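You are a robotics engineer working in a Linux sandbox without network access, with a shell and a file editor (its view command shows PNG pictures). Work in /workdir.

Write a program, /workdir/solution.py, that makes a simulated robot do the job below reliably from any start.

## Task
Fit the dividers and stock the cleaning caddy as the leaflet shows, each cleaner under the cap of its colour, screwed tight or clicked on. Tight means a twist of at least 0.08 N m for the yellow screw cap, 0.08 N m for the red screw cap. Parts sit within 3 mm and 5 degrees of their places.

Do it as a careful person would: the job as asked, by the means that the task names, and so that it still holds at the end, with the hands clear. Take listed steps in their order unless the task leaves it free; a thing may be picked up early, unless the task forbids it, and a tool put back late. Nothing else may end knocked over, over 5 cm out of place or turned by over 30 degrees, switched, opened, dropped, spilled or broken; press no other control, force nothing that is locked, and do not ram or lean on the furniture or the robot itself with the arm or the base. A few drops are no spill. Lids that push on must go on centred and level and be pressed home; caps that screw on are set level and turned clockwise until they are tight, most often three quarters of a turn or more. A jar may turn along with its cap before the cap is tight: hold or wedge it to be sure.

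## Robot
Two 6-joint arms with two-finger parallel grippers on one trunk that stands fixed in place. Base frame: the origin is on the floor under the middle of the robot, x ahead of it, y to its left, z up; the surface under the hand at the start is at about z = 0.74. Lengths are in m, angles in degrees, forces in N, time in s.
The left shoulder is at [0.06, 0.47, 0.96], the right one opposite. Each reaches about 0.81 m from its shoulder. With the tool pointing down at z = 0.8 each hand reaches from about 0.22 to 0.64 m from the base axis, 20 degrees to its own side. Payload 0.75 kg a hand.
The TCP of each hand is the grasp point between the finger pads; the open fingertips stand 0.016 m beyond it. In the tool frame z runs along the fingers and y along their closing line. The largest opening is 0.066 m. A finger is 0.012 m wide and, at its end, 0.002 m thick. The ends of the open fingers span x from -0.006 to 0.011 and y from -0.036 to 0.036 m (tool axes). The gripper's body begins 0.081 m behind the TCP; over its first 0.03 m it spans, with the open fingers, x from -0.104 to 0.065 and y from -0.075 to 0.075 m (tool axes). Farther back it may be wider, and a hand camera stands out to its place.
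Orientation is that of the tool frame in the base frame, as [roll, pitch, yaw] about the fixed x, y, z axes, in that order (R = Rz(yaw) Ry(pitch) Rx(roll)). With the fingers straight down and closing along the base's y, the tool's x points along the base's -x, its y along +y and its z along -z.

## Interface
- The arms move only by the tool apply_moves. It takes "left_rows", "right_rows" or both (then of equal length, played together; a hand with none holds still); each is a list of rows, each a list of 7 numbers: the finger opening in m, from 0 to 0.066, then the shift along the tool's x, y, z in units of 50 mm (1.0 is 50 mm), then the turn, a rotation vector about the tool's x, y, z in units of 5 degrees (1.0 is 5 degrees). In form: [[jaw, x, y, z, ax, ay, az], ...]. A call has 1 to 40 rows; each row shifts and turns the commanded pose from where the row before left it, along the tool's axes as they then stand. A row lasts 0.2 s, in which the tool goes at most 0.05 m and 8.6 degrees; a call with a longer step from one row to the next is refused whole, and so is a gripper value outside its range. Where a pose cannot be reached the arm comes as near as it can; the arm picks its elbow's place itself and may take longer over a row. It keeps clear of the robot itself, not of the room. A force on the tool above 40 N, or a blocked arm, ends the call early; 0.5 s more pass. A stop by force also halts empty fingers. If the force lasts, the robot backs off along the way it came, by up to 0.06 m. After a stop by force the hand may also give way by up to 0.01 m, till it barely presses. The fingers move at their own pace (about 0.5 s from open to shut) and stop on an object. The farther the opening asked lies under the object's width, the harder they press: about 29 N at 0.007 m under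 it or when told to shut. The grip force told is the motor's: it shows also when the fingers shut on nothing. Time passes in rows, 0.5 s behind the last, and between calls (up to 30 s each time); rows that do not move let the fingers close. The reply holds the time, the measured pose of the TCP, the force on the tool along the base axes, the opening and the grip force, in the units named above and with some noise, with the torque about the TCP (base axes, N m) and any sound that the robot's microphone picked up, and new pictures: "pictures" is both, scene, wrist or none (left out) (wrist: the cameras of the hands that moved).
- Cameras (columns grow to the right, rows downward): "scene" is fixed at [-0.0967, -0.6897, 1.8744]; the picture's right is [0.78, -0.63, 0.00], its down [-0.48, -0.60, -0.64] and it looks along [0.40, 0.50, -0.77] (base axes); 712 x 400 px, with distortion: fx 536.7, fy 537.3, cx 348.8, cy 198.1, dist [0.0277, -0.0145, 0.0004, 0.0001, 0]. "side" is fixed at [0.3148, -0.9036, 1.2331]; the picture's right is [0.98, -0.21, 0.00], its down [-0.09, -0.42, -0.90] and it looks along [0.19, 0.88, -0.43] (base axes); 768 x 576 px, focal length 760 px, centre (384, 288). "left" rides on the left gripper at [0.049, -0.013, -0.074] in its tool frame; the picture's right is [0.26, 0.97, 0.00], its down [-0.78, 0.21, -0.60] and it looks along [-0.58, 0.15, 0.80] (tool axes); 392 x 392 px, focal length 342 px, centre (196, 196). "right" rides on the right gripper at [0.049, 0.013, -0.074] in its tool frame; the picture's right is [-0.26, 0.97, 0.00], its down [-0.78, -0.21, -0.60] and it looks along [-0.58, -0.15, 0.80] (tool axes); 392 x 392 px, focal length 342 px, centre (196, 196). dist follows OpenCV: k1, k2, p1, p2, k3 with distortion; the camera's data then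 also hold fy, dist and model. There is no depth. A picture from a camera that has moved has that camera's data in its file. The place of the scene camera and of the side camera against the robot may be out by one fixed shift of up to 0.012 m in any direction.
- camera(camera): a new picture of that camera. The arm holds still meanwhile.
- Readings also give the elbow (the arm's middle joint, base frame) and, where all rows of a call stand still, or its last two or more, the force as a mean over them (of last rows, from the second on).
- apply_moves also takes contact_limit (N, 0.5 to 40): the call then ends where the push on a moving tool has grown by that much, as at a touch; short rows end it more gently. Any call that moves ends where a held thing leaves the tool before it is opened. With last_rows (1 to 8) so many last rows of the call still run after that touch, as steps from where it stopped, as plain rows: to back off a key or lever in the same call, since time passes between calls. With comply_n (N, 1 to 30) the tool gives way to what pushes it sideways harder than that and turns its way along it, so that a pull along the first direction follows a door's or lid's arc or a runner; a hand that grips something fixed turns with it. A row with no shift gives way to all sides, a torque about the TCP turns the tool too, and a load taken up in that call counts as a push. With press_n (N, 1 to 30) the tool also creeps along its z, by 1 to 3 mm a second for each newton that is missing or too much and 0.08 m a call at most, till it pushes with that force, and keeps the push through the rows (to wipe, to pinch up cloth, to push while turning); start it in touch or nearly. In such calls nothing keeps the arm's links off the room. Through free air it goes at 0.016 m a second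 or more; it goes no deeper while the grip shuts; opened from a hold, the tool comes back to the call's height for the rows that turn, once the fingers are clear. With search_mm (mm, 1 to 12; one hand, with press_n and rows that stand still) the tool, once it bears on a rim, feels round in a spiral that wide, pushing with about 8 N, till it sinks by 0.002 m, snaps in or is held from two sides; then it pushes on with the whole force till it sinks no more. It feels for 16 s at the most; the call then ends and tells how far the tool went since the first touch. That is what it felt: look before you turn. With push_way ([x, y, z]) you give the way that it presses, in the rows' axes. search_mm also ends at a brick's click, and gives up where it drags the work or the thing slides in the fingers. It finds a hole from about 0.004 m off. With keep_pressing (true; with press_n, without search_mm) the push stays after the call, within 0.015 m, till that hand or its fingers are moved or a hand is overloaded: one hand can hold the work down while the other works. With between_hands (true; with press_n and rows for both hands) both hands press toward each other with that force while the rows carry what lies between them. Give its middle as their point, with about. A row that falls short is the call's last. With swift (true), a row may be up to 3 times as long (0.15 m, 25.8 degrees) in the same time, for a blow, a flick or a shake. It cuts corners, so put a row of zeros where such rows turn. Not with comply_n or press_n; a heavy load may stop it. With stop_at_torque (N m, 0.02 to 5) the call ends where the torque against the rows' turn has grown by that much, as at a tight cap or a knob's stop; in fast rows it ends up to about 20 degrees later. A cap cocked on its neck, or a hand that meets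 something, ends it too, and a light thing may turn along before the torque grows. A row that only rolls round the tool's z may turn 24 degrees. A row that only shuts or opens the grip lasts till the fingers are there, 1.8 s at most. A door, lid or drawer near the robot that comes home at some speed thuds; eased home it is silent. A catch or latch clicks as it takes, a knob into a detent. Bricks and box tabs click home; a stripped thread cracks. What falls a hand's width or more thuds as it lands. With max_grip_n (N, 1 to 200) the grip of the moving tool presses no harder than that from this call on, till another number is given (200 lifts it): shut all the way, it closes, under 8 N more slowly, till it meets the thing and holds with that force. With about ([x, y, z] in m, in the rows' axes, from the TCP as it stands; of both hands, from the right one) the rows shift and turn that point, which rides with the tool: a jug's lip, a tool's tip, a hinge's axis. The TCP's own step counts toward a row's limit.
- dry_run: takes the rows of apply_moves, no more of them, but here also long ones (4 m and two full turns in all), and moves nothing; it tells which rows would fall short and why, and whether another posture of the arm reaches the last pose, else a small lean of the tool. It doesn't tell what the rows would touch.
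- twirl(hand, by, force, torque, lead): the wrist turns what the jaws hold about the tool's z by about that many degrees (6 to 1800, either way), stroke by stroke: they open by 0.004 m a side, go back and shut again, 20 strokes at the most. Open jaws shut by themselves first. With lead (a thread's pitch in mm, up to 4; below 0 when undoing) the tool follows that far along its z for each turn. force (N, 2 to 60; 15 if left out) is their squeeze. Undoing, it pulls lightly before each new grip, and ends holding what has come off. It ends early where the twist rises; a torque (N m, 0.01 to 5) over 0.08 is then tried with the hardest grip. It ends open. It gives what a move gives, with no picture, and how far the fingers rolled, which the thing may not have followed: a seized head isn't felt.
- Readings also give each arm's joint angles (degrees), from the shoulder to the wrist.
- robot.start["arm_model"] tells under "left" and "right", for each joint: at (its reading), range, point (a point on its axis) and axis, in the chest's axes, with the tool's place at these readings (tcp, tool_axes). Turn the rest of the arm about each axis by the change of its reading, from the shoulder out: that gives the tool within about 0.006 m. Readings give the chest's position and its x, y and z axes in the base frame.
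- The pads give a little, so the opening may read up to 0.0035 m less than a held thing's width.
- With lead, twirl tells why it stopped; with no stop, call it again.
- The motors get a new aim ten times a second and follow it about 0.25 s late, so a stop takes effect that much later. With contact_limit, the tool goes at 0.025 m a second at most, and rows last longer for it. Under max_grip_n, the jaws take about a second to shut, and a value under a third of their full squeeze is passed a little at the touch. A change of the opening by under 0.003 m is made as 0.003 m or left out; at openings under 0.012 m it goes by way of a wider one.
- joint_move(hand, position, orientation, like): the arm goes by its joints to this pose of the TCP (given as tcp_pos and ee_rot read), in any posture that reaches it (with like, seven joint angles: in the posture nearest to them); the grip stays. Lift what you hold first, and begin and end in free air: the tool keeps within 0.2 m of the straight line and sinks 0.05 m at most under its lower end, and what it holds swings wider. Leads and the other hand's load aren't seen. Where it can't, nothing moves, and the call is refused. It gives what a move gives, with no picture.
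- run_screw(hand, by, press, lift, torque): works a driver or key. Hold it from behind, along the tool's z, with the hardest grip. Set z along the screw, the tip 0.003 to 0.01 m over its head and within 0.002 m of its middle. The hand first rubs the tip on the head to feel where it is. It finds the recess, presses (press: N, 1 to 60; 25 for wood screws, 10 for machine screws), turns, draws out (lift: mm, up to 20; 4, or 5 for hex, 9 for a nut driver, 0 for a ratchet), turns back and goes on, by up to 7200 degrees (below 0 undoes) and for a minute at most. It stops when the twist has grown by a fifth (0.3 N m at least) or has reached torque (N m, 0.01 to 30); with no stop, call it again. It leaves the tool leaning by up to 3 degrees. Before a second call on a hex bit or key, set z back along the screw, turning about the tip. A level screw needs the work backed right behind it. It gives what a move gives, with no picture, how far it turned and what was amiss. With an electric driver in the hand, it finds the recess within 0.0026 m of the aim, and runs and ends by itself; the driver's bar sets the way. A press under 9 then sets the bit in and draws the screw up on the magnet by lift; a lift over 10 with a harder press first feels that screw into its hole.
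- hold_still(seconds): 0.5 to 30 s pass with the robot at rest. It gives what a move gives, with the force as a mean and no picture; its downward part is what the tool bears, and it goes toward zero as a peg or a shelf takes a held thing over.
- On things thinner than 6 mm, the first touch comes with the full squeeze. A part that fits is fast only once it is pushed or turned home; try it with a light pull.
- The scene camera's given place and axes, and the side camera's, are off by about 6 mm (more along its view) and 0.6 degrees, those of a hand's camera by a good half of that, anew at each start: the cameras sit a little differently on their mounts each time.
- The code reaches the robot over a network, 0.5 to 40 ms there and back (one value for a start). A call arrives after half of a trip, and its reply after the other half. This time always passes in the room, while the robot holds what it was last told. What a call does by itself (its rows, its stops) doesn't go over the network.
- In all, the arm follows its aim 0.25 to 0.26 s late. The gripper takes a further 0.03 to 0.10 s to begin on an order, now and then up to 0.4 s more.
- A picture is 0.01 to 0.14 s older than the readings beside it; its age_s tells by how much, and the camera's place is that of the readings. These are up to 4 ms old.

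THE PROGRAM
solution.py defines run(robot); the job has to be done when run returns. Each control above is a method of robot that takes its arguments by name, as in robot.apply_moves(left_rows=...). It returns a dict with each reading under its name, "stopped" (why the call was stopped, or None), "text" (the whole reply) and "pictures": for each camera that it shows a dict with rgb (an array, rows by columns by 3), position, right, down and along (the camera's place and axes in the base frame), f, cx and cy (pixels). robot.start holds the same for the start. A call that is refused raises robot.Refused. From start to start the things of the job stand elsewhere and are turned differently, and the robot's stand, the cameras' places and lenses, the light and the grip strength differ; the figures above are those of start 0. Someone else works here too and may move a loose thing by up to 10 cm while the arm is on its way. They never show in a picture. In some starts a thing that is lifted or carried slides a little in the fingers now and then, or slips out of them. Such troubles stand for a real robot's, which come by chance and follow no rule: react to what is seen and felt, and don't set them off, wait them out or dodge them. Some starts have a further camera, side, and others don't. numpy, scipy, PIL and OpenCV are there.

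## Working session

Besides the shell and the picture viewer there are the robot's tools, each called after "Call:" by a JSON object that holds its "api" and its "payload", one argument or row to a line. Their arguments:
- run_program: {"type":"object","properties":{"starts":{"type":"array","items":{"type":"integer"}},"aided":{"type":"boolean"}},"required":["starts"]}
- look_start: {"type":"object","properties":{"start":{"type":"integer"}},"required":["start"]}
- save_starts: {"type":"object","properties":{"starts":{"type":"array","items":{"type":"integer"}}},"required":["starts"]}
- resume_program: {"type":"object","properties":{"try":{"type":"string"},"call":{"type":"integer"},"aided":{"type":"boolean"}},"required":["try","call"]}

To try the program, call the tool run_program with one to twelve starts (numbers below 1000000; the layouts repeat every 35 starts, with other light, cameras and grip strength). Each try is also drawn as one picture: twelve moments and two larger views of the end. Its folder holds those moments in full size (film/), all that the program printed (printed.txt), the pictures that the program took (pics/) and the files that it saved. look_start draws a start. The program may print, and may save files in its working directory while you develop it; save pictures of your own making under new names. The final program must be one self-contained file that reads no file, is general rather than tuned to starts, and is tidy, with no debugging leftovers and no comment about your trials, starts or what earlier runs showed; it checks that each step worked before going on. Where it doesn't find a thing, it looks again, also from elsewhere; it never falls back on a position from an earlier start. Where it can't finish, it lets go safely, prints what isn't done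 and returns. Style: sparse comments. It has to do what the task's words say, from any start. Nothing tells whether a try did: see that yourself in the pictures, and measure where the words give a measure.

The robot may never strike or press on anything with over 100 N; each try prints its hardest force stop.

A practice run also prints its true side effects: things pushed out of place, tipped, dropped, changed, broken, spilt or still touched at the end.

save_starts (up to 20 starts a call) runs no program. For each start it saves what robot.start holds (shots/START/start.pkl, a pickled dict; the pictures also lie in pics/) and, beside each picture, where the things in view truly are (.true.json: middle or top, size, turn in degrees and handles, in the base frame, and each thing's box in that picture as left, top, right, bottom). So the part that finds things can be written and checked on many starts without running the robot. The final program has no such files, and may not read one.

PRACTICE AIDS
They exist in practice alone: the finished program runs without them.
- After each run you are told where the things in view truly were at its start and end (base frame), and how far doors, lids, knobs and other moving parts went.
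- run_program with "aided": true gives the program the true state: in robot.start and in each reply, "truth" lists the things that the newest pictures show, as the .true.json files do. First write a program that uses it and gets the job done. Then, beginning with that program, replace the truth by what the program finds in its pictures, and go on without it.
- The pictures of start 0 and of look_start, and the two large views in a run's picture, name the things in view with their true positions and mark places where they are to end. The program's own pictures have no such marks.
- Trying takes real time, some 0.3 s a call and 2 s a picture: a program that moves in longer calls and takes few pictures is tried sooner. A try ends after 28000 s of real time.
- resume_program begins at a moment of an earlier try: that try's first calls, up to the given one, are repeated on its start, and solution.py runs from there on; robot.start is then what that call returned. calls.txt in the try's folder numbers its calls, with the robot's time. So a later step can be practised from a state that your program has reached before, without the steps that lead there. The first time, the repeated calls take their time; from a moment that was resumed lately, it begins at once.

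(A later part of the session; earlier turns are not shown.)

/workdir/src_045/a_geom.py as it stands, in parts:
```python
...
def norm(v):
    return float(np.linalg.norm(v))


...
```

Call:
{"api": "run_program", "payload": {
  "starts": [3026,5001,5002,5003,5004,5005,5006,5007,5008,5009,5010,5011]
}}

```text
start 3026: the program ran to its end; ended at 1125 s after 751 calls; force stops 0; side effects: none; picture: runs/045_start3026/film.png
truly, at the start (base frame, m): cleaning caddy middle [0.52, -0.143, 0.771], turned -175.0 degrees; long divider middle [0.668, 0.17, 0.772], turned -90.0 degrees; short divider middle [0.628, 0.17, 0.772], turned -90.0 degrees; short divider middle [0.588, 0.17, 0.772], turned -90.0 degrees; yellow bottle middle [0.492, -0.455, 0.8], turned -90.0 degrees; blue can middle [0.492, -0.295, 0.807], turned -90.0 degrees; orange can middle [0.588, -0.375, 0.807], turned -90.0 degrees; green shaker middle [0.588, -0.455, 0.792], turned -90.0 degrees; purple shaker middle [0.588, -0.295, 0.792], turned -90.0 degrees; red bottle middle [0.492, -0.375, 0.8], turned -90.0 degrees; yellow screw cap middle [0.439, 0.185, 0.753], turned -148.0 degrees; blue spray cap middle [0.526, 0.092, 0.76], turned -90.0 degrees; orange spray cap middle [0.448, 0.248, 0.76], turned -90.0 degrees; green shaker lid middle [0.526, 0.17, 0.751], turned -90.0 degrees; purple shaker lid middle [0.448, 0.092, 0.751], turned -90.0 degrees; red screw cap middle [0.526, 0.248, 0.753], turned -90.0 degrees
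truly, at the end (base frame, m): cleaning caddy middle [0.303, 0.038, 0.771], turned -89.0 degrees; long divider middle [0.304, 0.038, 0.772], turned -89.0 degrees; short divider middle [0.304, 0.004, 0.772], turned -179.0 degrees; short divider middle [0.303, 0.073, 0.772], turned -180.0 degrees; yellow bottle middle [0.335, 0.108, 0.8], turned -90.0 degrees; blue can middle [0.337, 0.039, 0.807], turned -90.0 degrees; orange can middle [0.338, -0.029, 0.807], turned -90.0 degrees; green shaker middle [0.268, 0.108, 0.792], turned -91.0 degrees; purple shaker middle [0.269, 0.038, 0.792], turned -92.0 degrees; red bottle middle [0.271, -0.031, 0.8], turned -89.0 degrees; yellow screw cap middle [0.335, 0.108, 0.852], turned 161.0 degrees; blue spray cap middle [0.337, 0.039, 0.86], turned -91.0 degrees; orange spray cap middle [0.338, -0.029, 0.86], turned -89.0 degrees; green shaker lid middle [0.268, 0.108, 0.838], turned -90.0 degrees; purple shaker lid middle [0.269, 0.038, 0.838], turned -92.0 degrees; red screw cap middle [0.271, -0.031, 0.852], turned 6.0 degrees
trouble: the long divider does not go down
trouble: the long divider is not down in its place
trouble: the red cap does not sit level on the red bottle
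the caddy is stocked

start 5001: the program ran to its end; ended at 1168 s after 813 calls; force stops 0; side effects: none; picture: runs/045_start5001/film.png
truly, at the start (base frame, m): cleaning caddy middle [0.448, -0.124, 0.771], turned -172.0 degrees; long divider middle [0.668, 0.17, 0.772], turned -90.0 degrees; short divider middle [0.628, 0.17, 0.772], turned -90.0 degrees; short divider middle [0.588, 0.17, 0.772], turned -90.0 degrees; yellow bottle middle [0.482, -0.45, 0.8], turned -89.0 degrees; blue can middle [0.481, -0.29, 0.807], turned -89.0 degrees; orange can middle [0.577, -0.369, 0.807], turned -89.0 degrees; green shaker middle [0.578, -0.449, 0.792], turned -89.0 degrees; purple shaker middle [0.577, -0.289, 0.792], turned -89.0 degrees; red bottle middle [0.481, -0.37, 0.8], turned -89.0 degrees; yellow screw cap middle [0.429, 0.341, 0.749], turned -66.0 degrees; blue spray cap middle [0.526, 0.092, 0.76], turned -90.0 degrees; orange spray cap middle [0.452, 0.193, 0.76], turned 179.0 degrees; green shaker lid middle [0.526, 0.17, 0.751], turned -90.0 degrees; purple shaker lid middle [0.448, 0.092, 0.751], turned -90.0 degrees; red screw cap middle [0.526, 0.248, 0.753], turned -90.0 degrees
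truly, at the end (base frame, m): cleaning caddy middle [0.3, 0.037, 0.771], turned -89.0 degrees; long divider middle [0.301, 0.037, 0.772], turned -89.0 degrees; short divider middle [0.301, 0.003, 0.772], turned 1.0 degrees; short divider middle [0.3, 0.072, 0.772], turned -180.0 degrees; yellow bottle middle [0.333, 0.107, 0.8], turned -90.0 degrees; blue can middle [0.334, 0.038, 0.807], turned -89.0 degrees; orange can middle [0.336, -0.03, 0.807], turned -85.0 degrees; green shaker middle [0.266, 0.105, 0.792], turned -87.0 degrees; purple shaker middle [0.266, 0.039, 0.792], turned -89.0 degrees; red bottle middle [0.267, -0.032, 0.8], turned -89.0 degrees; yellow screw cap middle [0.333, 0.107, 0.852], turned -80.0 degrees; blue spray cap middle [0.334, 0.038, 0.86], turned -89.0 degrees; orange spray cap middle [0.336, -0.03, 0.86], turned -179.0 degrees; green shaker lid middle [0.266, 0.105, 0.838], turned -90.0 degrees; purple shaker lid middle [0.266, 0.039, 0.838], turned -89.0 degrees; red screw cap middle [0.267, -0.032, 0.852], turned 8.0 degrees
trouble: the short divider 1 is not down in its place
the caddy is stocked

start 5002: the program ran to its end; ended at 1160 s after 825 calls; force stops 0; side effects: none; picture: runs/045_start5002/film.png
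truly, at the start (base frame, m): cleaning caddy middle [0.46, -0.081, 0.771], turned -18.0 degrees; long divider middle [0.668, 0.17, 0.772], turned -90.0 degrees; short divider middle [0.628, 0.17, 0.772], turned -90.0 degrees; short divider middle [0.588, 0.17, 0.772], turned -90.0 degrees; yellow bottle middle [0.492, -0.455, 0.8], turned -90.0 degrees; blue can middle [0.492, -0.295, 0.807], turned -90.0 degrees; orange can middle [0.588, -0.375, 0.807], turned -90.0 degrees; green shaker middle [0.588, -0.455, 0.792], turned -90.0 degrees; purple shaker middle [0.588, -0.295, 0.792], turned -90.0 degrees; red bottle middle [0.492, -0.375, 0.8], turned -90.0 degrees; yellow screw cap middle [0.448, 0.17, 0.753], turned -90.0 degrees; blue spray cap middle [0.526, 0.092, 0.76], turned -90.0 degrees; orange spray cap middle [0.427, 0.34, 0.756], turned 116.0 degrees; green shaker lid middle [0.526, 0.17, 0.751], turned -90.0 degrees; purple shaker lid middle [0.448, 0.092, 0.751], turned -90.0 degrees; red screw cap middle [0.526, 0.248, 0.753], turned -90.0 degrees
truly, at the end (base frame, m): cleaning caddy middle [0.301, 0.047, 0.771], turned -91.0 degrees; long divider middle [0.301, 0.047, 0.772], turned -91.0 degrees; short divider middle [0.3, 0.013, 0.772], turned 179.0 degrees; short divider middle [0.301, 0.081, 0.772], turned 179.0 degrees; yellow bottle middle [0.336, 0.114, 0.8], turned -90.0 degrees; blue can middle [0.335, 0.048, 0.807], turned -91.0 degrees; orange can middle [0.334, -0.023, 0.807], turned -90.0 degrees; green shaker middle [0.267, 0.117, 0.792], turned -92.0 degrees; purple shaker middle [0.267, 0.047, 0.792], turned -90.0 degrees; red bottle middle [0.265, -0.021, 0.8], turned -90.0 degrees; yellow screw cap middle [0.336, 0.114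, 0.852], turned -90.0 degrees; blue spray cap middle [0.335, 0.048, 0.86], turned -90.0 degrees; orange spray cap middle [0.334, -0.023, 0.86], turned 99.0 degrees; green shaker lid middle [0.267, 0.117, 0.838], turned -90.0 degrees; purple shaker lid middle [0.267, 0.047, 0.838], turned -91.0 degrees; red screw cap middle [0.265, -0.021, 0.852], turned 6.0 degrees
trouble: the short divider 1 does not go down
the caddy is stocked

start 5003: the program ran to its end; ended at 1316 s after 978 calls; force stops 0; side effects: none; picture: runs/045_start5003/film.png
truly, at the start (base frame, m): cleaning caddy middle [0.491, -0.093, 0.771], turned 155.0 degrees; long divider middle [0.668, 0.17, 0.772], turned -90.0 degrees; short divider middle [0.628, 0.17, 0.772], turned -90.0 degrees; short divider middle [0.588, 0.17, 0.772], turned -90.0 degrees; yellow bottle middle [0.492, -0.455, 0.8], turned -90.0 degrees; blue can middle [0.492, -0.295, 0.807], turned -90.0 degrees; orange can middle [0.588, -0.375, 0.807], turned -90.0 degrees; green shaker middle [0.588, -0.455, 0.792], turned -90.0 degrees; purple shaker middle [0.588, -0.295, 0.792], turned -90.0 degrees; red bottle middle [0.492, -0.375, 0.8], turned -90.0 degrees; yellow screw cap middle [0.448, 0.17, 0.753], turned -90.0 degrees; blue spray cap middle [0.526, 0.092, 0.76], turned -90.0 degrees; orange spray cap middle [0.448, 0.248, 0.76], turned -90.0 degrees; green shaker lid middle [0.526, 0.17, 0.751], turned -90.0 degrees; purple shaker lid middle [0.448, 0.092, 0.751], turned -90.0 degrees; red screw cap middle [0.526, 0.248, 0.753], turned -90.0 degrees
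truly, at the end (base frame, m): cleaning caddy middle [0.293, 0.043, 0.771], turned -89.0 degrees; long divider middle [0.293, 0.043, 0.772], turned -89.0 degrees; short divider middle [0.293, 0.009, 0.772], turned -179.0 degrees; short divider middle [0.292, 0.077, 0.772], turned -179.0 degrees; yellow bottle middle [0.326, 0.113, 0.8], turned -91.0 degrees; blue can middle [0.326, 0.044, 0.807], turned -92.0 degrees; orange can middle [0.328, -0.025, 0.807], turned -92.0 degrees; green shaker middle [0.258, 0.114, 0.792], turned -92.0 degrees; purple shaker middle [0.258, 0.044, 0.792], turned -91.0 degrees; red bottle middle [0.259, -0.026, 0.8], turned -90.0 degrees; yellow screw cap middle [0.326, 0.113, 0.852], turned -75.0 degrees; blue spray cap middle [0.326, 0.044, 0.86], turned -93.0 degrees; orange spray cap middle [0.328, -0.025, 0.86], turned -92.0 degrees; green shaker lid middle [0.258, 0.114, 0.838], turned -91.0 degrees; purple shaker lid middle [0.258, 0.044, 0.838], turned -92.0 degrees; red screw cap middle [0.259, -0.026, 0.852], turned 4.0 degrees
trouble: the orange can does not come over its place
trouble: the orange can is not in the middle of its cell
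the caddy is stocked

start 5004: the program ran to its end; ended at 1104 s after 741 calls; force stops 0; side effects: none; picture: runs/045_start5004/film.png
truly, at the start (base frame, m): cleaning caddy middle [0.485, -0.114, 0.771], turned -169.0 degrees; long divider middle [0.668, 0.17, 0.772], turned -90.0 degrees; short divider middle [0.628, 0.17, 0.772], turned -90.0 degrees; short divider middle [0.588, 0.17, 0.772], turned -90.0 degrees; yellow bottle middle [0.492, -0.455, 0.8], turned -90.0 degrees; blue can middle [0.492, -0.295, 0.807], turned -90.0 degrees; orange can middle [0.588, -0.375, 0.807], turned -90.0 degrees; green shaker middle [0.588, -0.455, 0.792], turned -90.0 degrees; purple shaker middle [0.588, -0.295, 0.792], turned -90.0 degrees; red bottle middle [0.492, -0.375, 0.8], turned -90.0 degrees; yellow screw cap middle [0.448, 0.17, 0.753], turned -90.0 degrees; blue spray cap middle [0.526, 0.092, 0.76], turned -90.0 degrees; orange spray cap middle [0.447, 0.338, 0.756], turned 36.0 degrees; green shaker lid middle [0.526, 0.17, 0.751], turned -90.0 degrees; purple shaker lid middle [0.448, 0.092, 0.751], turned -90.0 degrees; red screw cap middle [0.526, 0.248, 0.753], turned -90.0 degrees
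truly, at the end (base frame, m): cleaning caddy middle [0.292, 0.039, 0.771], turned -93.0 degrees; long divider middle [0.293, 0.039, 0.772], turned -93.0 degrees; short divider middle [0.291, 0.005, 0.772], turned 177.0 degrees; short divider middle [0.294, 0.074, 0.772], turned 177.0 degrees; yellow bottle middle [0.33, 0.108, 0.8], turned -92.0 degrees; blue can middle [0.326, 0.038, 0.807], turned -89.0 degrees; orange can middle [0.323, -0.029, 0.807], turned -92.0 degrees; green shaker middle [0.263, 0.11, 0.792], turned -90.0 degrees; purple shaker middle [0.259, 0.042, 0.792], turned -94.0 degrees; red bottle middle [0.255, -0.028, 0.8], turned -93.0 degrees; yellow screw cap middle [0.33, 0.108, 0.852], turned -85.0 degrees; blue spray cap middle [0.326, 0.038, 0.86], turned -93.0 degrees; orange spray cap middle [0.323, -0.029, 0.86], turned 4.0 degrees; green shaker lid middle [0.263, 0.11, 0.838], turned -93.0 degrees; purple shaker lid middle [0.259, 0.042, 0.838], turned -95.0 degrees; red screw cap middle [0.255, -0.028, 0.852], turned -10.0 degrees
trouble: the long divider does not go down
trouble: the yellow bottle does not go down
the caddy is stocked

start 5005: the program ran to its end; ended at 989 s after 629 calls; force stops 0; side effects: none; picture: runs/045_start5005/film.png
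truly, at the start (base frame, m): cleaning caddy middle [0.539, -0.099, 0.771], turned 0.0 degrees; long divider middle [0.668, 0.17, 0.772], turned -90.0 degrees; short divider middle [0.628, 0.17, 0.772], turned -90.0 degrees; short divider middle [0.588, 0.17, 0.772], turned -90.0 degrees; yellow bottle middle [0.492, -0.455, 0.8], turned -90.0 degrees; blue can middle [0.492, -0.295, 0.807], turned -90.0 degrees; orange can middle [0.588, -0.375, 0.807], turned -90.0 degrees; green shaker middle [0.588, -0.455, 0.792], turned -90.0 degrees; purple shaker middle [0.588, -0.295, 0.792], turned -90.0 degrees; red bottle middle [0.492, -0.375, 0.8], turned -90.0 degrees; yellow screw cap middle [0.448, 0.17, 0.753], turned -90.0 degrees; blue spray cap middle [0.526, 0.092, 0.76], turned -90.0 degrees; orange spray cap middle [0.435, 0.338, 0.756], turned -67.0 degrees; green shaker lid middle [0.526, 0.17, 0.751], turned -90.0 degrees; purple shaker lid middle [0.448, 0.092, 0.751], turned -90.0 degrees; red screw cap middle [0.526, 0.248, 0.753], turned -90.0 degrees
truly, at the end (base frame, m): cleaning caddy middle [0.301, 0.034, 0.771], turned -90.0 degrees; long divider middle [0.302, 0.034, 0.772], turned -90.0 degrees; short divider middle [0.301, 0.0, 0.772], turned 180.0 degrees; short divider middle [0.301, 0.068, 0.772], turned 180.0 degrees; yellow bottle middle [0.335, 0.103, 0.8], turned -90.0 degrees; blue can middle [0.335, 0.035, 0.807], turned -92.0 degrees; orange can middle [0.336, -0.033, 0.807], turned -90.0 degrees; green shaker middle [0.267, 0.104, 0.792], turned -90.0 degrees; purple shaker middle [0.266, 0.034, 0.792], turned -91.0 degrees; red bottle middle [0.267, -0.034, 0.8], turned -91.0 degrees; yellow screw cap middle [0.335, 0.103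, 0.852], turned -80.0 degrees; blue spray cap middle [0.335, 0.035, 0.86], turned -90.0 degrees; orange spray cap middle [0.336, -0.033, 0.86], turned -83.0 degrees; green shaker lid middle [0.267, 0.104, 0.838], turned -89.0 degrees; purple shaker lid middle [0.266, 0.034, 0.838], turned -90.0 degrees; red screw cap middle [0.267, -0.034, 0.852], turned -10.0 degrees
the caddy is stocked

start 5006: the program ran to its end; ended at 1073 s after 746 calls; force stops 0; side effects: none; picture: runs/045_start5006/film.png
truly, at the start (base frame, m): cleaning caddy middle [0.561, -0.128, 0.771], turned 16.0 degrees; long divider middle [0.668, 0.17, 0.772], turned -90.0 degrees; short divider middle [0.628, 0.17, 0.772], turned -90.0 degrees; short divider middle [0.588, 0.17, 0.772], turned -90.0 degrees; yellow bottle middle [0.492, -0.455, 0.8], turned -90.0 degrees; blue can middle [0.492, -0.295, 0.807], turned -90.0 degrees; orange can middle [0.588, -0.375, 0.807], turned -90.0 degrees; green shaker middle [0.588, -0.455, 0.792], turned -90.0 degrees; purple shaker middle [0.588, -0.295, 0.792], turned -90.0 degrees; red bottle middle [0.492, -0.375, 0.8], turned -90.0 degrees; yellow screw cap middle [0.448, 0.17, 0.753], turned -90.0 degrees; blue spray cap middle [0.526, 0.092, 0.76], turned -90.0 degrees; orange spray cap middle [0.448, 0.248, 0.76], turned -90.0 degrees; green shaker lid middle [0.526, 0.17, 0.751], turned -90.0 degrees; purple shaker lid middle [0.448, 0.092, 0.751], turned -90.0 degrees; red screw cap middle [0.526, 0.248, 0.753], turned -90.0 degrees
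truly, at the end (base frame, m): cleaning caddy middle [0.294, 0.038, 0.771], turned -91.0 degrees; long divider middle [0.295, 0.038, 0.772], turned -91.0 degrees; short divider middle [0.294, 0.004, 0.772], turned 179.0 degrees; short divider middle [0.295, 0.072, 0.772], turned 179.0 degrees; yellow bottle middle [0.33, 0.105, 0.8], turned -91.0 degrees; blue can middle [0.328, 0.038, 0.807], turned -91.0 degrees; orange can middle [0.326, -0.031, 0.807], turned -91.0 degrees; green shaker middle [0.262, 0.109, 0.792], turned -92.0 degrees; purple shaker middle [0.26, 0.039, 0.792], turned -93.0 degrees; red bottle middle [0.259, -0.03, 0.8], turned -91.0 degrees; yellow screw cap middle [0.33, 0.105, 0.852], turned -78.0 degrees; blue spray cap middle [0.328, 0.038, 0.86], turned -91.0 degrees; orange spray cap middle [0.326, -0.031, 0.86], turned -89.0 degrees; green shaker lid middle [0.262, 0.109, 0.838], turned -86.0 degrees; purple shaker lid middle [0.26, 0.039, 0.838], turned -90.0 degrees; red screw cap middle [0.259, -0.03, 0.852], turned 6.0 degrees
trouble: the long divider does not come over its place
the caddy is stocked

start 5007: the program ran to its end; ended at 1023 s after 690 calls; force stops 0; side effects: none; picture: runs/045_start5007/film.png
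truly, at the start (base frame, m): cleaning caddy middle [0.52, -0.1, 0.771], turned -90.0 degrees; long divider middle [0.668, 0.17, 0.772], turned -90.0 degrees; short divider middle [0.628, 0.17, 0.772], turned -90.0 degrees; short divider middle [0.588, 0.17, 0.772], turned -90.0 degrees; yellow bottle middle [0.488, -0.46, 0.8], turned -87.0 degrees; blue can middle [0.479, -0.3, 0.807], turned -87.0 degrees; orange can middle [0.58, -0.374, 0.807], turned -87.0 degrees; green shaker middle [0.584, -0.454, 0.792], turned -87.0 degrees; purple shaker middle [0.575, -0.294, 0.792], turned -87.0 degrees; red bottle middle [0.484, -0.38, 0.8], turned -87.0 degrees; yellow screw cap middle [0.432, 0.337, 0.749], turned -36.0 degrees; blue spray cap middle [0.526, 0.092, 0.76], turned -90.0 degrees; orange spray cap middle [0.438, 0.249, 0.76], turned 91.0 degrees; green shaker lid middle [0.526, 0.17, 0.751], turned -90.0 degrees; purple shaker lid middle [0.448, 0.092, 0.751], turned -90.0 degrees; red screw cap middle [0.526, 0.248, 0.753], turned -90.0 degrees
truly, at the end (base frame, m): cleaning caddy middle [0.297, 0.04, 0.771], turned -91.0 degrees; long divider middle [0.297, 0.04, 0.772], turned -91.0 degrees; short divider middle [0.296, 0.006, 0.772], turned 179.0 degrees; short divider middle [0.297, 0.074, 0.772], turned 179.0 degrees; yellow bottle middle [0.331, 0.108, 0.8], turned -92.0 degrees; blue can middle [0.332, 0.04, 0.807], turned -89.0 degrees; orange can middle [0.329, -0.029, 0.807], turned -88.0 degrees; green shaker middle [0.264, 0.109, 0.792], turned -86.0 degrees; purple shaker middle [0.262, 0.041, 0.792], turned -87.0 degrees; red bottle middle [0.261, -0.029, 0.8], turned -92.0 degrees; yellow screw cap middle [0.331, 0.108, 0.852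], turned -33.0 degrees; blue spray cap middle [0.332, 0.04, 0.86], turned -93.0 degrees; orange spray cap middle [0.329, -0.029, 0.86], turned 90.0 degrees; green shaker lid middle [0.264, 0.109, 0.838], turned -90.0 degrees; purple shaker lid middle [0.262, 0.041, 0.838], turned -92.0 degrees; red screw cap middle [0.261, -0.029, 0.852], turned 18.0 degrees
trouble: the caddy is not where it was
trouble: the short divider 2 is not down in its place
the caddy is stocked

start 5008: the program ran to its end; ended at 1416 s after 1010 calls; force stops 0; side effects: none; picture: runs/045_start5008/film.png
truly, at the start (base frame, m): cleaning caddy middle [0.547, -0.112, 0.771], turned -15.0 degrees; long divider middle [0.668, 0.17, 0.772], turned -90.0 degrees; short divider middle [0.628, 0.17, 0.772], turned -90.0 degrees; short divider middle [0.588, 0.17, 0.772], turned -90.0 degrees; yellow bottle middle [0.492, -0.455, 0.8], turned -90.0 degrees; blue can middle [0.492, -0.295, 0.807], turned -90.0 degrees; orange can middle [0.588, -0.375, 0.807], turned -90.0 degrees; green shaker middle [0.588, -0.455, 0.792], turned -90.0 degrees; purple shaker middle [0.588, -0.295, 0.792], turned -90.0 degrees; red bottle middle [0.492, -0.375, 0.8], turned -90.0 degrees; yellow screw cap middle [0.448, 0.17, 0.753], turned -90.0 degrees; blue spray cap middle [0.526, 0.092, 0.76], turned -90.0 degrees; orange spray cap middle [0.448, 0.248, 0.76], turned -90.0 degrees; green shaker lid middle [0.526, 0.17, 0.751], turned -90.0 degrees; purple shaker lid middle [0.448, 0.092, 0.751], turned -90.0 degrees; red screw cap middle [0.526, 0.248, 0.753], turned -90.0 degrees
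truly, at the end (base frame, m): cleaning caddy middle [0.303, 0.046, 0.771], turned -89.0 degrees; long divider middle [0.303, 0.046, 0.772], turned -89.0 degrees; short divider middle [0.303, 0.012, 0.772], turned -179.0 degrees; short divider middle [0.303, 0.081, 0.772], turned -179.0 degrees; yellow bottle middle [0.335, 0.116, 0.8], turned -89.0 degrees; blue can middle [0.337, 0.045, 0.807], turned -87.0 degrees; orange can middle [0.337, -0.022, 0.807], turned -91.0 degrees; green shaker middle [0.266, 0.115, 0.792], turned -89.0 degrees; purple shaker middle [0.268, 0.047, 0.792], turned -91.0 degrees; red bottle middle [0.269, -0.024, 0.8], turned -89.0 degrees; yellow screw cap middle [0.335, 0.116, 0.852], turned -63.0 degrees; blue spray cap middle [0.337, 0.045, 0.86], turned -85.0 degrees; orange spray cap middle [0.337, -0.022, 0.86], turned -89.0 degrees; green shaker lid middle [0.266, 0.115, 0.838], turned -88.0 degrees; purple shaker lid middle [0.268, 0.047, 0.838], turned -79.0 degrees; red screw cap middle [0.269, -0.024, 0.852], turned 0.0 degrees
trouble: the purple cap does not sit level on the purple shaker
trouble: the purple cap does not sit level on the purple shaker
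trouble: the purple cap does not sit level on the purple shaker
trouble: the fingers have lost the red cap
the caddy is stocked

start 5009: the program ran to its end; ended at 1061 s after 693 calls; force stops 0; side effects: none; picture: runs/045_start5009/film.png
truly, at the start (base frame, m): cleaning caddy middle [0.52, -0.06, 0.771], turned 173.0 degrees; long divider middle [0.668, 0.17, 0.772], turned -90.0 degrees; short divider middle [0.628, 0.17, 0.772], turned -90.0 degrees; short divider middle [0.588, 0.17, 0.772], turned -90.0 degrees; yellow bottle middle [0.492, -0.455, 0.8], turned -90.0 degrees; blue can middle [0.492, -0.295, 0.807], turned -90.0 degrees; orange can middle [0.588, -0.375, 0.807], turned -90.0 degrees; green shaker middle [0.588, -0.455, 0.792], turned -90.0 degrees; purple shaker middle [0.588, -0.295, 0.792], turned -90.0 degrees; red bottle middle [0.492, -0.375, 0.8], turned -90.0 degrees; yellow screw cap middle [0.464, 0.342, 0.749], turned -139.0 degrees; blue spray cap middle [0.526, 0.092, 0.76], turned -90.0 degrees; orange spray cap middle [0.448, 0.248, 0.76], turned -90.0 degrees; green shaker lid middle [0.526, 0.17, 0.751], turned -90.0 degrees; purple shaker lid middle [0.448, 0.092, 0.751], turned -90.0 degrees; red screw cap middle [0.526, 0.248, 0.753], turned -90.0 degrees
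truly, at the end (base frame, m): cleaning caddy middle [0.301, 0.036, 0.771], turned -90.0 degrees; long divider middle [0.301, 0.036, 0.772], turned -90.0 degrees; short divider middle [0.301, 0.002, 0.772], turned 180.0 degrees; short divider middle [0.301, 0.07, 0.772], turned 180.0 degrees; yellow bottle middle [0.335, 0.104, 0.8], turned -90.0 degrees; blue can middle [0.336, 0.036, 0.807], turned -90.0 degrees; orange can middle [0.333, -0.032, 0.807], turned -86.0 degrees; green shaker middle [0.267, 0.106, 0.792], turned -90.0 degrees; purple shaker middle [0.267, 0.036, 0.792], turned -89.0 degrees; red bottle middle [0.267, -0.033, 0.8], turned -91.0 degrees; yellow screw cap middle [0.335, 0.104, 0.852], turned -125.0 degrees; blue spray cap middle [0.336, 0.036, 0.86], turned -90.0 degrees; orange spray cap middle [0.333, -0.032, 0.86], turned -10.0 degrees; green shaker lid middle [0.267, 0.106, 0.838], turned -93.0 degrees; purple shaker lid middle [0.267, 0.036, 0.838], turned -90.0 degrees; red screw cap middle [0.267, -0.033, 0.852], turned 2.0 degrees
the caddy is stocked

start 5010: the program ran to its end; ended at 1174 s after 858 calls; force stops 0; side effects: none; picture: runs/045_start5010/film.png
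truly, at the start (base frame, m): cleaning caddy middle [0.459, -0.1, 0.771], turned 100.0 degrees; long divider middle [0.668, 0.17, 0.772], turned -90.0 degrees; short divider middle [0.628, 0.17, 0.772], turned -90.0 degrees; short divider middle [0.588, 0.17, 0.772], turned -90.0 degrees; yellow bottle middle [0.492, -0.455, 0.8], turned -90.0 degrees; blue can middle [0.492, -0.295, 0.807], turned -90.0 degrees; orange can middle [0.588, -0.375, 0.807], turned -90.0 degrees; green shaker middle [0.588, -0.455, 0.792], turned -90.0 degrees; purple shaker middle [0.588, -0.295, 0.792], turned -90.0 degrees; red bottle middle [0.492, -0.375, 0.8], turned -90.0 degrees; yellow screw cap middle [0.448, 0.17, 0.753], turned -90.0 degrees; blue spray cap middle [0.526, 0.092, 0.76], turned -90.0 degrees; orange spray cap middle [0.448, 0.248, 0.76], turned -90.0 degrees; green shaker lid middle [0.526, 0.17, 0.751], turned -90.0 degrees; purple shaker lid middle [0.448, 0.092, 0.751], turned -90.0 degrees; red screw cap middle [0.526, 0.248, 0.753], turned -90.0 degrees
truly, at the end (base frame, m): cleaning caddy middle [0.304, 0.03, 0.771], turned -91.0 degrees; long divider middle [0.304, 0.031, 0.772], turned -91.0 degrees; short divider middle [0.303, -0.004, 0.772], turned 179.0 degrees; short divider middle [0.304, 0.065, 0.772], turned 179.0 degrees; yellow bottle middle [0.339, 0.099, 0.8], turned -91.0 degrees; blue can middle [0.337, 0.031, 0.807], turned -91.0 degrees; orange can middle [0.338, -0.039, 0.807], turned -87.0 degrees; green shaker middle [0.27, 0.101, 0.792], turned -90.0 degrees; purple shaker middle [0.269, 0.031, 0.792], turned -90.0 degrees; red bottle middle [0.268, -0.037, 0.8], turned -91.0 degrees; yellow screw cap middle [0.339, 0.099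, 0.852], turned -81.0 degrees; blue spray cap middle [0.337, 0.031, 0.86], turned -90.0 degrees; orange spray cap middle [0.338, -0.039, 0.86], turned -27.0 degrees; green shaker lid middle [0.27, 0.101, 0.838], turned -90.0 degrees; purple shaker lid middle [0.269, 0.031, 0.838], turned -89.0 degrees; red screw cap middle [0.268, -0.037, 0.852], turned -9.0 degrees
the caddy is stocked

start 5011: the program ran to its end; ended at 1133 s after 794 calls; force stops 0; side effects: none; picture: runs/045_start5011/film.png
truly, at the start (base frame, m): cleaning caddy middle [0.505, -0.151, 0.771], turned -94.0 degrees; long divider middle [0.668, 0.12, 0.772], turned -90.0 degrees; short divider middle [0.628, 0.12, 0.772], turned -90.0 degrees; short divider middle [0.588, 0.12, 0.772], turned -90.0 degrees; yellow bottle middle [0.48, -0.504, 0.8], turned -89.0 degrees; blue can middle [0.477, -0.344, 0.807], turned -89.0 degrees; orange can middle [0.574, -0.422, 0.807], turned -89.0 degrees; green shaker middle [0.576, -0.502, 0.792], turned -89.0 degrees; purple shaker middle [0.573, -0.342, 0.792], turned -89.0 degrees; red bottle middle [0.478, -0.424, 0.8], turned -89.0 degrees; yellow screw cap middle [0.448, 0.12, 0.753], turned -90.0 degrees; blue spray cap middle [0.526, 0.042, 0.76], turned -90.0 degrees; orange spray cap middle [0.448, 0.198, 0.76], turned -90.0 degrees; green shaker lid middle [0.526, 0.12, 0.751], turned -90.0 degrees; purple shaker lid middle [0.448, 0.042, 0.751], turned -90.0 degrees; red screw cap middle [0.526, 0.198, 0.753], turned -90.0 degrees
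truly, at the end (base frame, m): cleaning caddy middle [0.304, 0.028, 0.771], turned -91.0 degrees; long divider middle [0.305, 0.028, 0.772], turned -91.0 degrees; short divider middle [0.303, -0.006, 0.772], turned -1.0 degrees; short divider middle [0.305, 0.062, 0.772], turned 179.0 degrees; yellow bottle middle [0.339, 0.097, 0.8], turned -92.0 degrees; blue can middle [0.338, 0.027, 0.807], turned -89.0 degrees; orange can middle [0.336, -0.042, 0.807], turned -89.0 degrees; green shaker middle [0.271, 0.098, 0.792], turned -88.0 degrees; purple shaker middle [0.27, 0.029, 0.792], turned -88.0 degrees; red bottle middle [0.269, -0.041, 0.8], turned -92.0 degrees; yellow screw cap middle [0.339, 0.097, 0.852], turned -81.0 degrees; blue spray cap middle [0.338, 0.027, 0.86], turned -88.0 degrees; orange spray cap middle [0.336, -0.042, 0.86], turned -103.0 degrees; green shaker lid middle [0.271, 0.098, 0.838], turned -90.0 degrees; purple shaker lid middle [0.27, 0.029, 0.838], turned -88.0 degrees; red screw cap middle [0.269, -0.041, 0.852], turned 10.0 degrees
trouble: the short divider 1 does not go down
trouble: the short divider 2 does not go down
the caddy is stocked
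```

```bash
cd /workdir && cat judge.py; python3 judge.py <<'E'
3026 : cleaning caddy middle [0.303, 0.038, 0.771], turned -89.0 degrees; long divider middle [0.304, 0.038, 0.772], turned -89.0 degrees; short divider middle [0.304, 0.004, 0.772], turned -179.0 degrees; short divider middle [0.303, 0.073, 0.772], turned -180.0 degrees; yellow bottle middle [0.335, 0.108, 0.8], turned -90.0 degrees; blue can middle [0.337, 0.039, 0.807], turned -90.0 degrees; orange can middle [0.338, -0.029, 0.807], turned -90.0 degrees; green shaker middle [0.268, 0.108, 0.792], turned -91.0 degrees; purple shaker middle [0.269, 0.038, 0.792], turned -92.0 degrees; red bottle middle [0.271, -0.031, 0.8], turned -89.0 degrees
5001 : cleaning caddy middle [0.3, 0.037, 0.771], turned -89.0 degrees; long divider middle [0.301, 0.037, 0.772], turned -89.0 degrees; short divider middle [0.301, 0.003, 0.772], turned 1.0 degrees; short divider middle [0.3, 0.072, 0.772], turned -180.0 degrees; yellow bottle middle [0.333, 0.107, 0.8], turned -90.0 degrees; blue can middle [0.334, 0.038, 0.807], turned -89.0 degrees; orange can middle [0.336, -0.03, 0.807], turned -85.0 degrees; green shaker middle [0.266, 0.105, 0.792], turned -87.0 degrees; purple shaker middle [0.266, 0.039, 0.792], turned -89.0 degrees; red bottle middle [0.267, -0.032, 0.8], turned -89.0 degrees
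5002 : cleaning caddy middle [0.301, 0.047, 0.771], turned -91.0 degrees; long divider middle [0.301, 0.047, 0.772], turned -91.0 degrees; short divider middle [0.3, 0.013, 0.772], turned 179.0 degrees; short divider middle [0.301, 0.081, 0.772], turned 179.0 degrees; yellow bottle middle [0.336, 0.114, 0.8], turned -90.0 degrees; blue can middle [0.335, 0.048, 0.807], turned -91.0 degrees; orange can middle [0.334, -0.023, 0.807], turned -90.0 degrees; green shaker middle [0.267, 0.117, 0.792], turned -92.0 degrees; purple shaker middle [0.267, 0.047, 0.792], turned -90.0 degrees; red bottle middle [0.265, -0.021, 0.8], turned -90.0 degrees
5003 : cleaning caddy middle [0.293, 0.043, 0.771], turned -89.0 degrees; long divider middle [0.293, 0.043, 0.772], turned -89.0 degrees; short divider middle [0.293, 0.009, 0.772], turned -179.0 degrees; short divider middle [0.292, 0.077, 0.772], turned -179.0 degrees; yellow bottle middle [0.326, 0.113, 0.8], turned -91.0 degrees; blue can middle [0.326, 0.044, 0.807], turned -92.0 degrees; orange can middle [0.328, -0.025, 0.807], turned -92.0 degrees; green shaker middle [0.258, 0.114, 0.792], turned -92.0 degrees; purple shaker middle [0.258, 0.044, 0.792], turned -91.0 degrees; red bottle middle [0.259, -0.026, 0.8], turned -90.0 degrees
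5004 : cleaning caddy middle [0.292, 0.039, 0.771], turned -93.0 degrees; long divider middle [0.293, 0.039, 0.772], turned -93.0 degrees; short divider middle [0.291, 0.005, 0.772], turned 177.0 degrees; short divider middle [0.294, 0.074, 0.772], turned 177.0 degrees; yellow bottle middle [0.33, 0.108, 0.8], turned -92.0 degrees; blue can middle [0.326, 0.038, 0.807], turned -89.0 degrees; orange can middle [0.323, -0.029, 0.807], turned -92.0 degrees; green shaker middle [0.263, 0.11, 0.792], turned -90.0 degrees; purple shaker middle [0.259, 0.042, 0.792], turned -94.0 degrees; red bottle middle [0.255, -0.028, 0.8], turned -93.0 degrees
5005 : cleaning caddy middle [0.301, 0.034, 0.771], turned -90.0 degrees; long divider middle [0.302, 0.034, 0.772], turned -90.0 degrees; short divider middle [0.301, 0.0, 0.772], turned 180.0 degrees; short divider middle [0.301, 0.068, 0.772], turned 180.0 degrees; yellow bottle middle [0.335, 0.103, 0.8], turned -90.0 degrees; blue can middle [0.335, 0.035, 0.807], turned -92.0 degrees; orange can middle [0.336, -0.033, 0.807], turned -90.0 degrees; green shaker middle [0.267, 0.104, 0.792], turned -90.0 degrees; purple shaker middle [0.266, 0.034, 0.792], turned -91.0 degrees; red bottle middle [0.267, -0.034, 0.8], turned -91.0 degrees
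5006 : cleaning caddy middle [0.294, 0.038, 0.771], turned -91.0 degrees; long divider middle [0.295, 0.038, 0.772], turned -91.0 degrees; short divider middle [0.294, 0.004, 0.772], turned 179.0 degrees; short divider middle [0.295, 0.072, 0.772], turned 179.0 degrees; yellow bottle middle [0.33, 0.105, 0.8], turned -91.0 degrees; blue can middle [0.328, 0.038, 0.807], turned -91.0 degrees; orange can middle [0.326, -0.031, 0.807], turned -91.0 degrees; green shaker middle [0.262, 0.109, 0.792], turned -92.0 degrees; purple shaker middle [0.26, 0.039, 0.792], turned -93.0 degrees; red bottle middle [0.259, -0.03, 0.8], turned -91.0 degrees
5007 : cleaning caddy middle [0.297, 0.04, 0.771], turned -91.0 degrees; long divider middle [0.297, 0.04, 0.772], turned -91.0 degrees; short divider middle [0.296, 0.006, 0.772], turned 179.0 degrees; short divider middle [0.297, 0.074, 0.772], turned 179.0 degrees; yellow bottle middle [0.331, 0.108, 0.8], turned -92.0 degrees; blue can middle [0.332, 0.04, 0.807], turned -89.0 degrees; orange can middle [0.329, -0.029, 0.807], turned -88.0 degrees; green shaker middle [0.264, 0.109, 0.792], turned -86.0 degrees; purple shaker middle [0.262, 0.041, 0.792], turned -87.0 degrees; red bottle middle [0.261, -0.029, 0.8], turned -92.0 degrees
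5008 : cleaning caddy middle [0.303, 0.046, 0.771], turned -89.0 degrees; long divider middle [0.303, 0.046, 0.772], turned -89.0 degrees; short divider middle [0.303, 0.012, 0.772], turned -179.0 degrees; short divider middle [0.303, 0.081, 0.772], turned -179.0 degrees; yellow bottle middle [0.335, 0.116, 0.8], turned -89.0 degrees; blue can middle [0.337, 0.045, 0.807], turned -87.0 degrees; orange can middle [0.337, -0.022, 0.807], turned -91.0 degrees; green shaker middle [0.266, 0.115, 0.792], turned -89.0 degrees; purple shaker middle [0.268, 0.047, 0.792], turned -91.0 degrees; red bottle middle [0.269, -0.024, 0.8], turned -89.0 degrees
5009 : cleaning caddy middle [0.301, 0.036, 0.771], turned -90.0 degrees; long divider middle [0.301, 0.036, 0.772], turned -90.0 degrees; short divider middle [0.301, 0.002, 0.772], turned 180.0 degrees; short divider middle [0.301, 0.07, 0.772], turned 180.0 degrees; yellow bottle middle [0.335, 0.104, 0.8], turned -90.0 degrees; blue can middle [0.336, 0.036, 0.807], turned -90.0 degrees; orange can middle [0.333, -0.032, 0.807], turned -86.0 degrees; green shaker middle [0.267, 0.106, 0.792], turned -90.0 degrees; purple shaker middle [0.267, 0.036, 0.792], turned -89.0 degrees; red bottle middle [0.267, -0.033, 0.8], turned -91.0 degrees
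5010 : cleaning caddy middle [0.304, 0.03, 0.771], turned -91.0 degrees; long divider middle [0.304, 0.031, 0.772], turned -91.0 degrees; short divider middle [0.303, -0.004, 0.772], turned 179.0 degrees; short divider middle [0.304, 0.065, 0.772], turned 179.0 degrees; yellow bottle middle [0.339, 0.099, 0.8], turned -91.0 degrees; blue can middle [0.337, 0.031, 0.807], turned -91.0 degrees; orange can middle [0.338, -0.039, 0.807], turned -87.0 degrees; green shaker middle [0.27, 0.101, 0.792], turned -90.0 degrees; purple shaker middle [0.269, 0.031, 0.792], turned -90.0 degrees; red bottle middle [0.268, -0.037, 0.8], turned -91.0 degrees
5011 : cleaning caddy middle [0.304, 0.028, 0.771], turned -91.0 degrees; long divider middle [0.305, 0.028, 0.772], turned -91.0 degrees; short divider middle [0.303, -0.006, 0.772], turned -1.0 degrees; short divider middle [0.305, 0.062, 0.772], turned 179.0 degrees; yellow bottle middle [0.339, 0.097, 0.8], turned -92.0 degrees; blue can middle [0.338, 0.027, 0.807], turned -89.0 degrees; orange can middle [0.336, -0.042, 0.807], turned -89.0 degrees; green shaker middle [0.271, 0.098, 0.792], turned -88.0 degrees; purple shaker middle [0.27, 0.029, 0.792], turned -88.0 degrees; red bottle middle [0.269, -0.041, 0.8], turned -92.0 degrees
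E
```

```text
import re,sys,numpy as np
P={'long divider':[(0,0)],'short divider':[(34.5,0),(-34.5,0)],'yellow':[(-69,34)],'blue':[(0,34)],'orange':[(69,34)],'green':[(-69,-34)],'purple':[(0,-34)],'red':[(69,-34)]}
for line in sys.stdin:
    T=[(n.strip(),np.array(eval(c)),float(y)) for n,c,y in re.findall(r'([a-z ]+) middle (\[.*?\]), turned (\S+) degrees',line)]
    if not T: continue
    _,c,y=T[0];parts=[t for t in T[1:] if t[0].split()[-1] not in('cap','lid')]
    def offs(a):
        a=np.radians(a);R=np.array([[np.cos(a),np.sin(a)],[-np.sin(a),np.cos(a)]])
        return [min(np.linalg.norm(R@(p-c)[:2]*1e3-q) for q in P.get(n) or P[n.split()[0]]) for n,p,_ in parts]
    print(line.split()[0],'max %.1f'%max(offs(y)),' '.join(f"{n.split()[0]} {o:.1f}/{(t-y+45)%90-45:.0f}" for (n,_,t),o in zip(parts,offs(y))))
3026 max 1.6 long 1.0/0 short 0.6/0 short 0.8/-1 yellow 0.9/-1 blue 0.4/-1 orange 1.4/-1 green 1.6/-2 purple 0.6/-3 red 1.0/0
5001 max 2.6 long 1.0/0 short 0.6/0 short 0.8/-1 yellow 0.5/-1 blue 0.4/0 orange 1.6/4 green 1.3/2 purple 2.6/0 red 0.6/0
5002 max 1.6 long 0.0/0 short 0.6/0 short 0.8/0 yellow 1.4/1 blue 1.6/0 orange 0.5/1 green 1.3/-1 purple 0.6/1 red 0.9/1
5003 max 2.6 long 0.0/0 short 0.8/0 short 0.6/0 yellow 0.5/-2 blue 1.1/-3 orange 0.4/-3 green 2.6/-3 purple 1.9/-2 red 1.3/-1
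5004 max 2.8 long 1.0/0 short 0.9/0 short 0.6/0 yellow 1.9/1 blue 0.8/4 orange 2.8/1 green 1.4/3 purple 1.5/-1 red 0.6/0
5005 max 2.2 long 1.0/0 short 0.5/0 short 0.5/0 yellow 0.0/0 blue 1.0/-2 orange 2.2/0 green 1.0/0 purple 1.0/-1 red 1.0/-1
5006 max 1.6 long 1.0/0 short 0.8/0 short 0.6/0 yellow 1.6/0 blue 0.6/0 orange 1.0/0 green 1.6/-1 purple 0.4/-2 red 0.4/0
5007 max 1.3 long 0.0/0 short 0.6/0 short 0.8/0 yellow 1.3/-1 blue 1.2/2 orange 1.0/3 green 0.6/5 purple 1.1/4 red 1.0/-1
5008 max 1.9 long 0.0/0 short 0.8/0 short 0.8/0 yellow 0.9/0 blue 1.6/2 orange 1.3/-2 green 1.9/0 purple 1.9/-2 red 1.3/0
5009 max 2.2 long 0.0/0 short 0.5/0 short 0.5/0 yellow 1.0/0 blue 1.0/0 orange 2.2/4 green 1.0/0 purple 0.0/1 red 0.0/-1
5010 max 1.9 long 1.0/0 short 0.6/0 short 0.8/0 yellow 0.6/0 blue 1.9/0 orange 1.3/4 green 1.9/1 purple 1.1/1 red 1.6/0
5011 max 1.0 long 1.0/0 short 0.6/0 short 0.6/0 yellow 0.6/-1 blue 0.4/2 orange 0.9/2 green 0.5/3 purple 0.4/3 red 0.6/-1
```

View /workdir/runs/045_start5008/film.png

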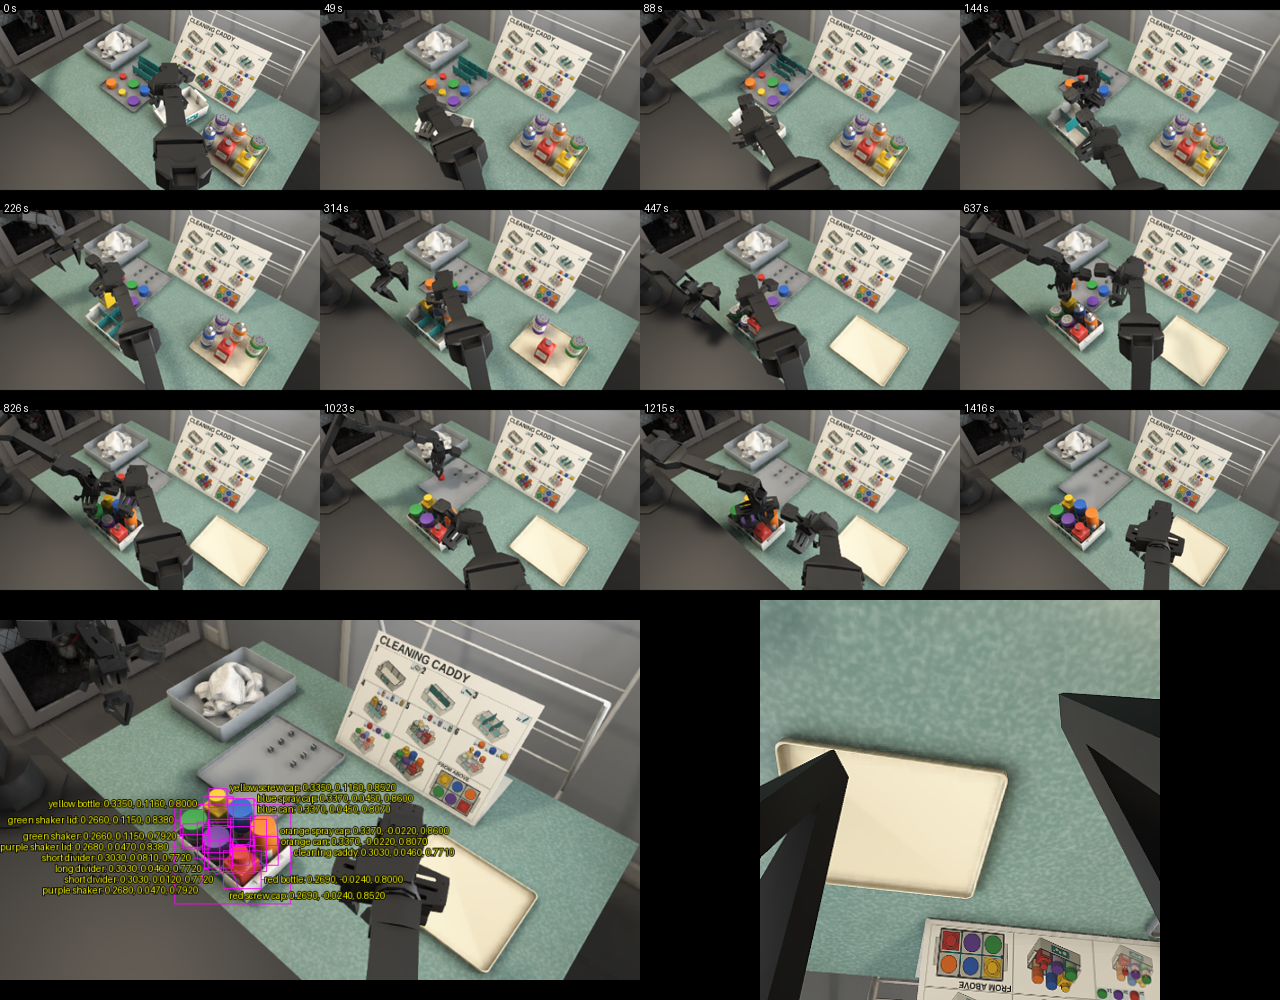

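```bash
cd /workdir && mkdir -p ends && cat > ends/045.txt <<'E'
3026 303 38 -89 304 38 304 4 303 73 335 108 337 39 338 -29 268 108 269 38 271 -31
5001 300 37 -89 301 37 301 3 300 72 333 107 334 38 336 -30 266 105 266 39 267 -32
5002 301 47 -91 301 47 300 13 301 81 336 114 335 48 334 -23 267 117 267 47 265 -21
5003 293 43 -89 293 43 293 9 292 77 326 113 326 44 328 -25 258 114 258 44 259 -26
5004 292 39 -93 293 39 291 5 294 74 330 108 326 38 323 -29 263 110 259 42 255 -28
5005 301 34 -90 302 34 301 0 301 68 335 103 335 35 336 -33 267 104 266 34 267 -34
5006 294 38 -91 295 38 294 4 295 72 330 105 328 38 326 -31 262 109 260 39 259 -30
5007 297 40 -91 297 40 296 6 297 74 331 108 332 40 329 -29 264 109 262 41 261 -29
5008 303 46 -89 303 46 303 12 303 81 335 116 337 45 337 -22 266 115 268 47 269 -24
5009 301 36 -90 301 36 301 2 301 70 335 104 336 36 333 -32 267 106 267 36 267 -33
5010 304 30 -91 304 31 303 -4 304 65 339 99 337 31 338 -39 270 101 269 31 268 -37
5011 304 28 -91 305 28 303 -6 305 62 339 97 338 27 336 -42 271 98 270 29 269 -41
E
cat > bias.py <<'E'
import numpy as np,sys
np.set_printoptions(precision=2,suppress=True)
D=np.vstack([np.loadtxt(f,ndmin=2) for f in sys.argv[1:]]);out=[]
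P=np.array([(0,0),(34.5,0),(-34.5,0),(-69,34),(0,34),(69,34),(-69,-34),(0,-34),(69,-34)])
for r in D:
    a=np.radians(r[3]);R=np.array([[np.cos(a),np.sin(a)],[-np.sin(a),np.cos(a)]]);X=r[4:].reshape(-1,2)
    c=(r[1:3]+X[0]+X[1]+X[2])/4
    out.append((X-c)@R.T-P);print(int(r[0]),np.linalg.norm(out[-1],axis=1))
out=np.array(out)
for n,m,s in zip('long s1 s2 yellow blue orange green purple red'.split(),out.mean(0),out.std(0)): print(n,m,s)
E
python3 bias.py ends/045.txt
```

```text
3026 [0.56 0.27 0.27 1.3  0.52 1.34 1.39 0.61 0.44]
5001 [0.56 0.27 0.27 0.34 0.52 1.18 0.95 2.4  0.78]
5002 [0.25 0.52 0.61 1.4  1.61 0.62 1.05 0.64 0.68]
5003 [0.25 0.61 0.52 0.62 0.85 0.4  2.64 1.76 1.12]
5004 [0.56 0.37 0.43 1.63 0.7  2.44 0.84 1.07 0.14]
5005 [0.75 0.56 0.56 0.25 1.03 2.14 1.03 1.25 1.03]
5006 [0.5  0.51 0.51 1.43 0.77 1.42 1.45 0.65 0.5 ]
5007 [0.25 0.52 0.61 1.03 1.39 0.79 0.58 0.86 0.82]
5008 [0.25 0.65 0.65 0.81 1.84 1.21 1.84 1.68 1.38]
5009 [0.   0.5  0.5  1.   1.   2.24 1.   0.   0.  ]
5010 [0.56 0.15 0.35 0.12 1.32 1.46 1.33 0.76 1.05]
5011 [0.75 0.82 0.52 0.75 0.47 1.12 0.62 0.48 0.61]
long [0.04 0.37] [0.2  0.24]
s1 [-0.37 -0.18] [0.16 0.26]
s2 [ 0.2  -0.07] [0.35 0.28]
yellow [ 0.08 -0.27] [0.83 0.5 ]
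blue [-0.32 -0.13] [0.83 0.62]
orange [-0.72 -0.31] [0.84 0.95]
green [-0.7 -0.2] [0.86 0.73]
purple [-0.6  -0.46] [0.8  0.47]
red [-0.16 -0.4 ] [0.54 0.42]
```

```bash
cd /workdir && cat x1.py; grep -l "JUDGE  red screw" runs/*/printed.txt runs/*/full.txt 2>/dev/null; du -sh runs; df -h /workdir | tail -1
```

```text
_attempt=Job.attempt
def attempt(s,step,thing):
    out=sys.stdout
    if step.__name__=='prepare': sys.stdout=open('quiet.txt','w')
    ok=_attempt(s,step,thing);sys.stdout=out
    print('===',step.__name__,thing.name,ok,'call',s.robot.n,'t',[r['t'] for _,_,r in s.robot.L if 't' in r][-1])
    return ok
Job.attempt=attempt
def run(robot):
    instrument(Job);job=Job(Logged(robot))
    try:
        undone=job.work();judge(job);print('UNDONE',undone)
    finally: dump(job)
runs/020_start6/printed.txt
runs/026_start27/printed.txt
runs/029_start43/printed.txt
runs/030_start46/printed.txt
runs/030_start50/printed.txt
runs/031_start47/printed.txt
runs/031_start55/printed.txt
runs/032_start48/printed.txt
runs/034_start60/printed.txt
runs/036_start1005/printed.txt
runs/036_start2029/printed.txt
runs/036_start60/printed.txt
5.6G	runs
/dev/vda        252G  7.3G   74G   9% /
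```

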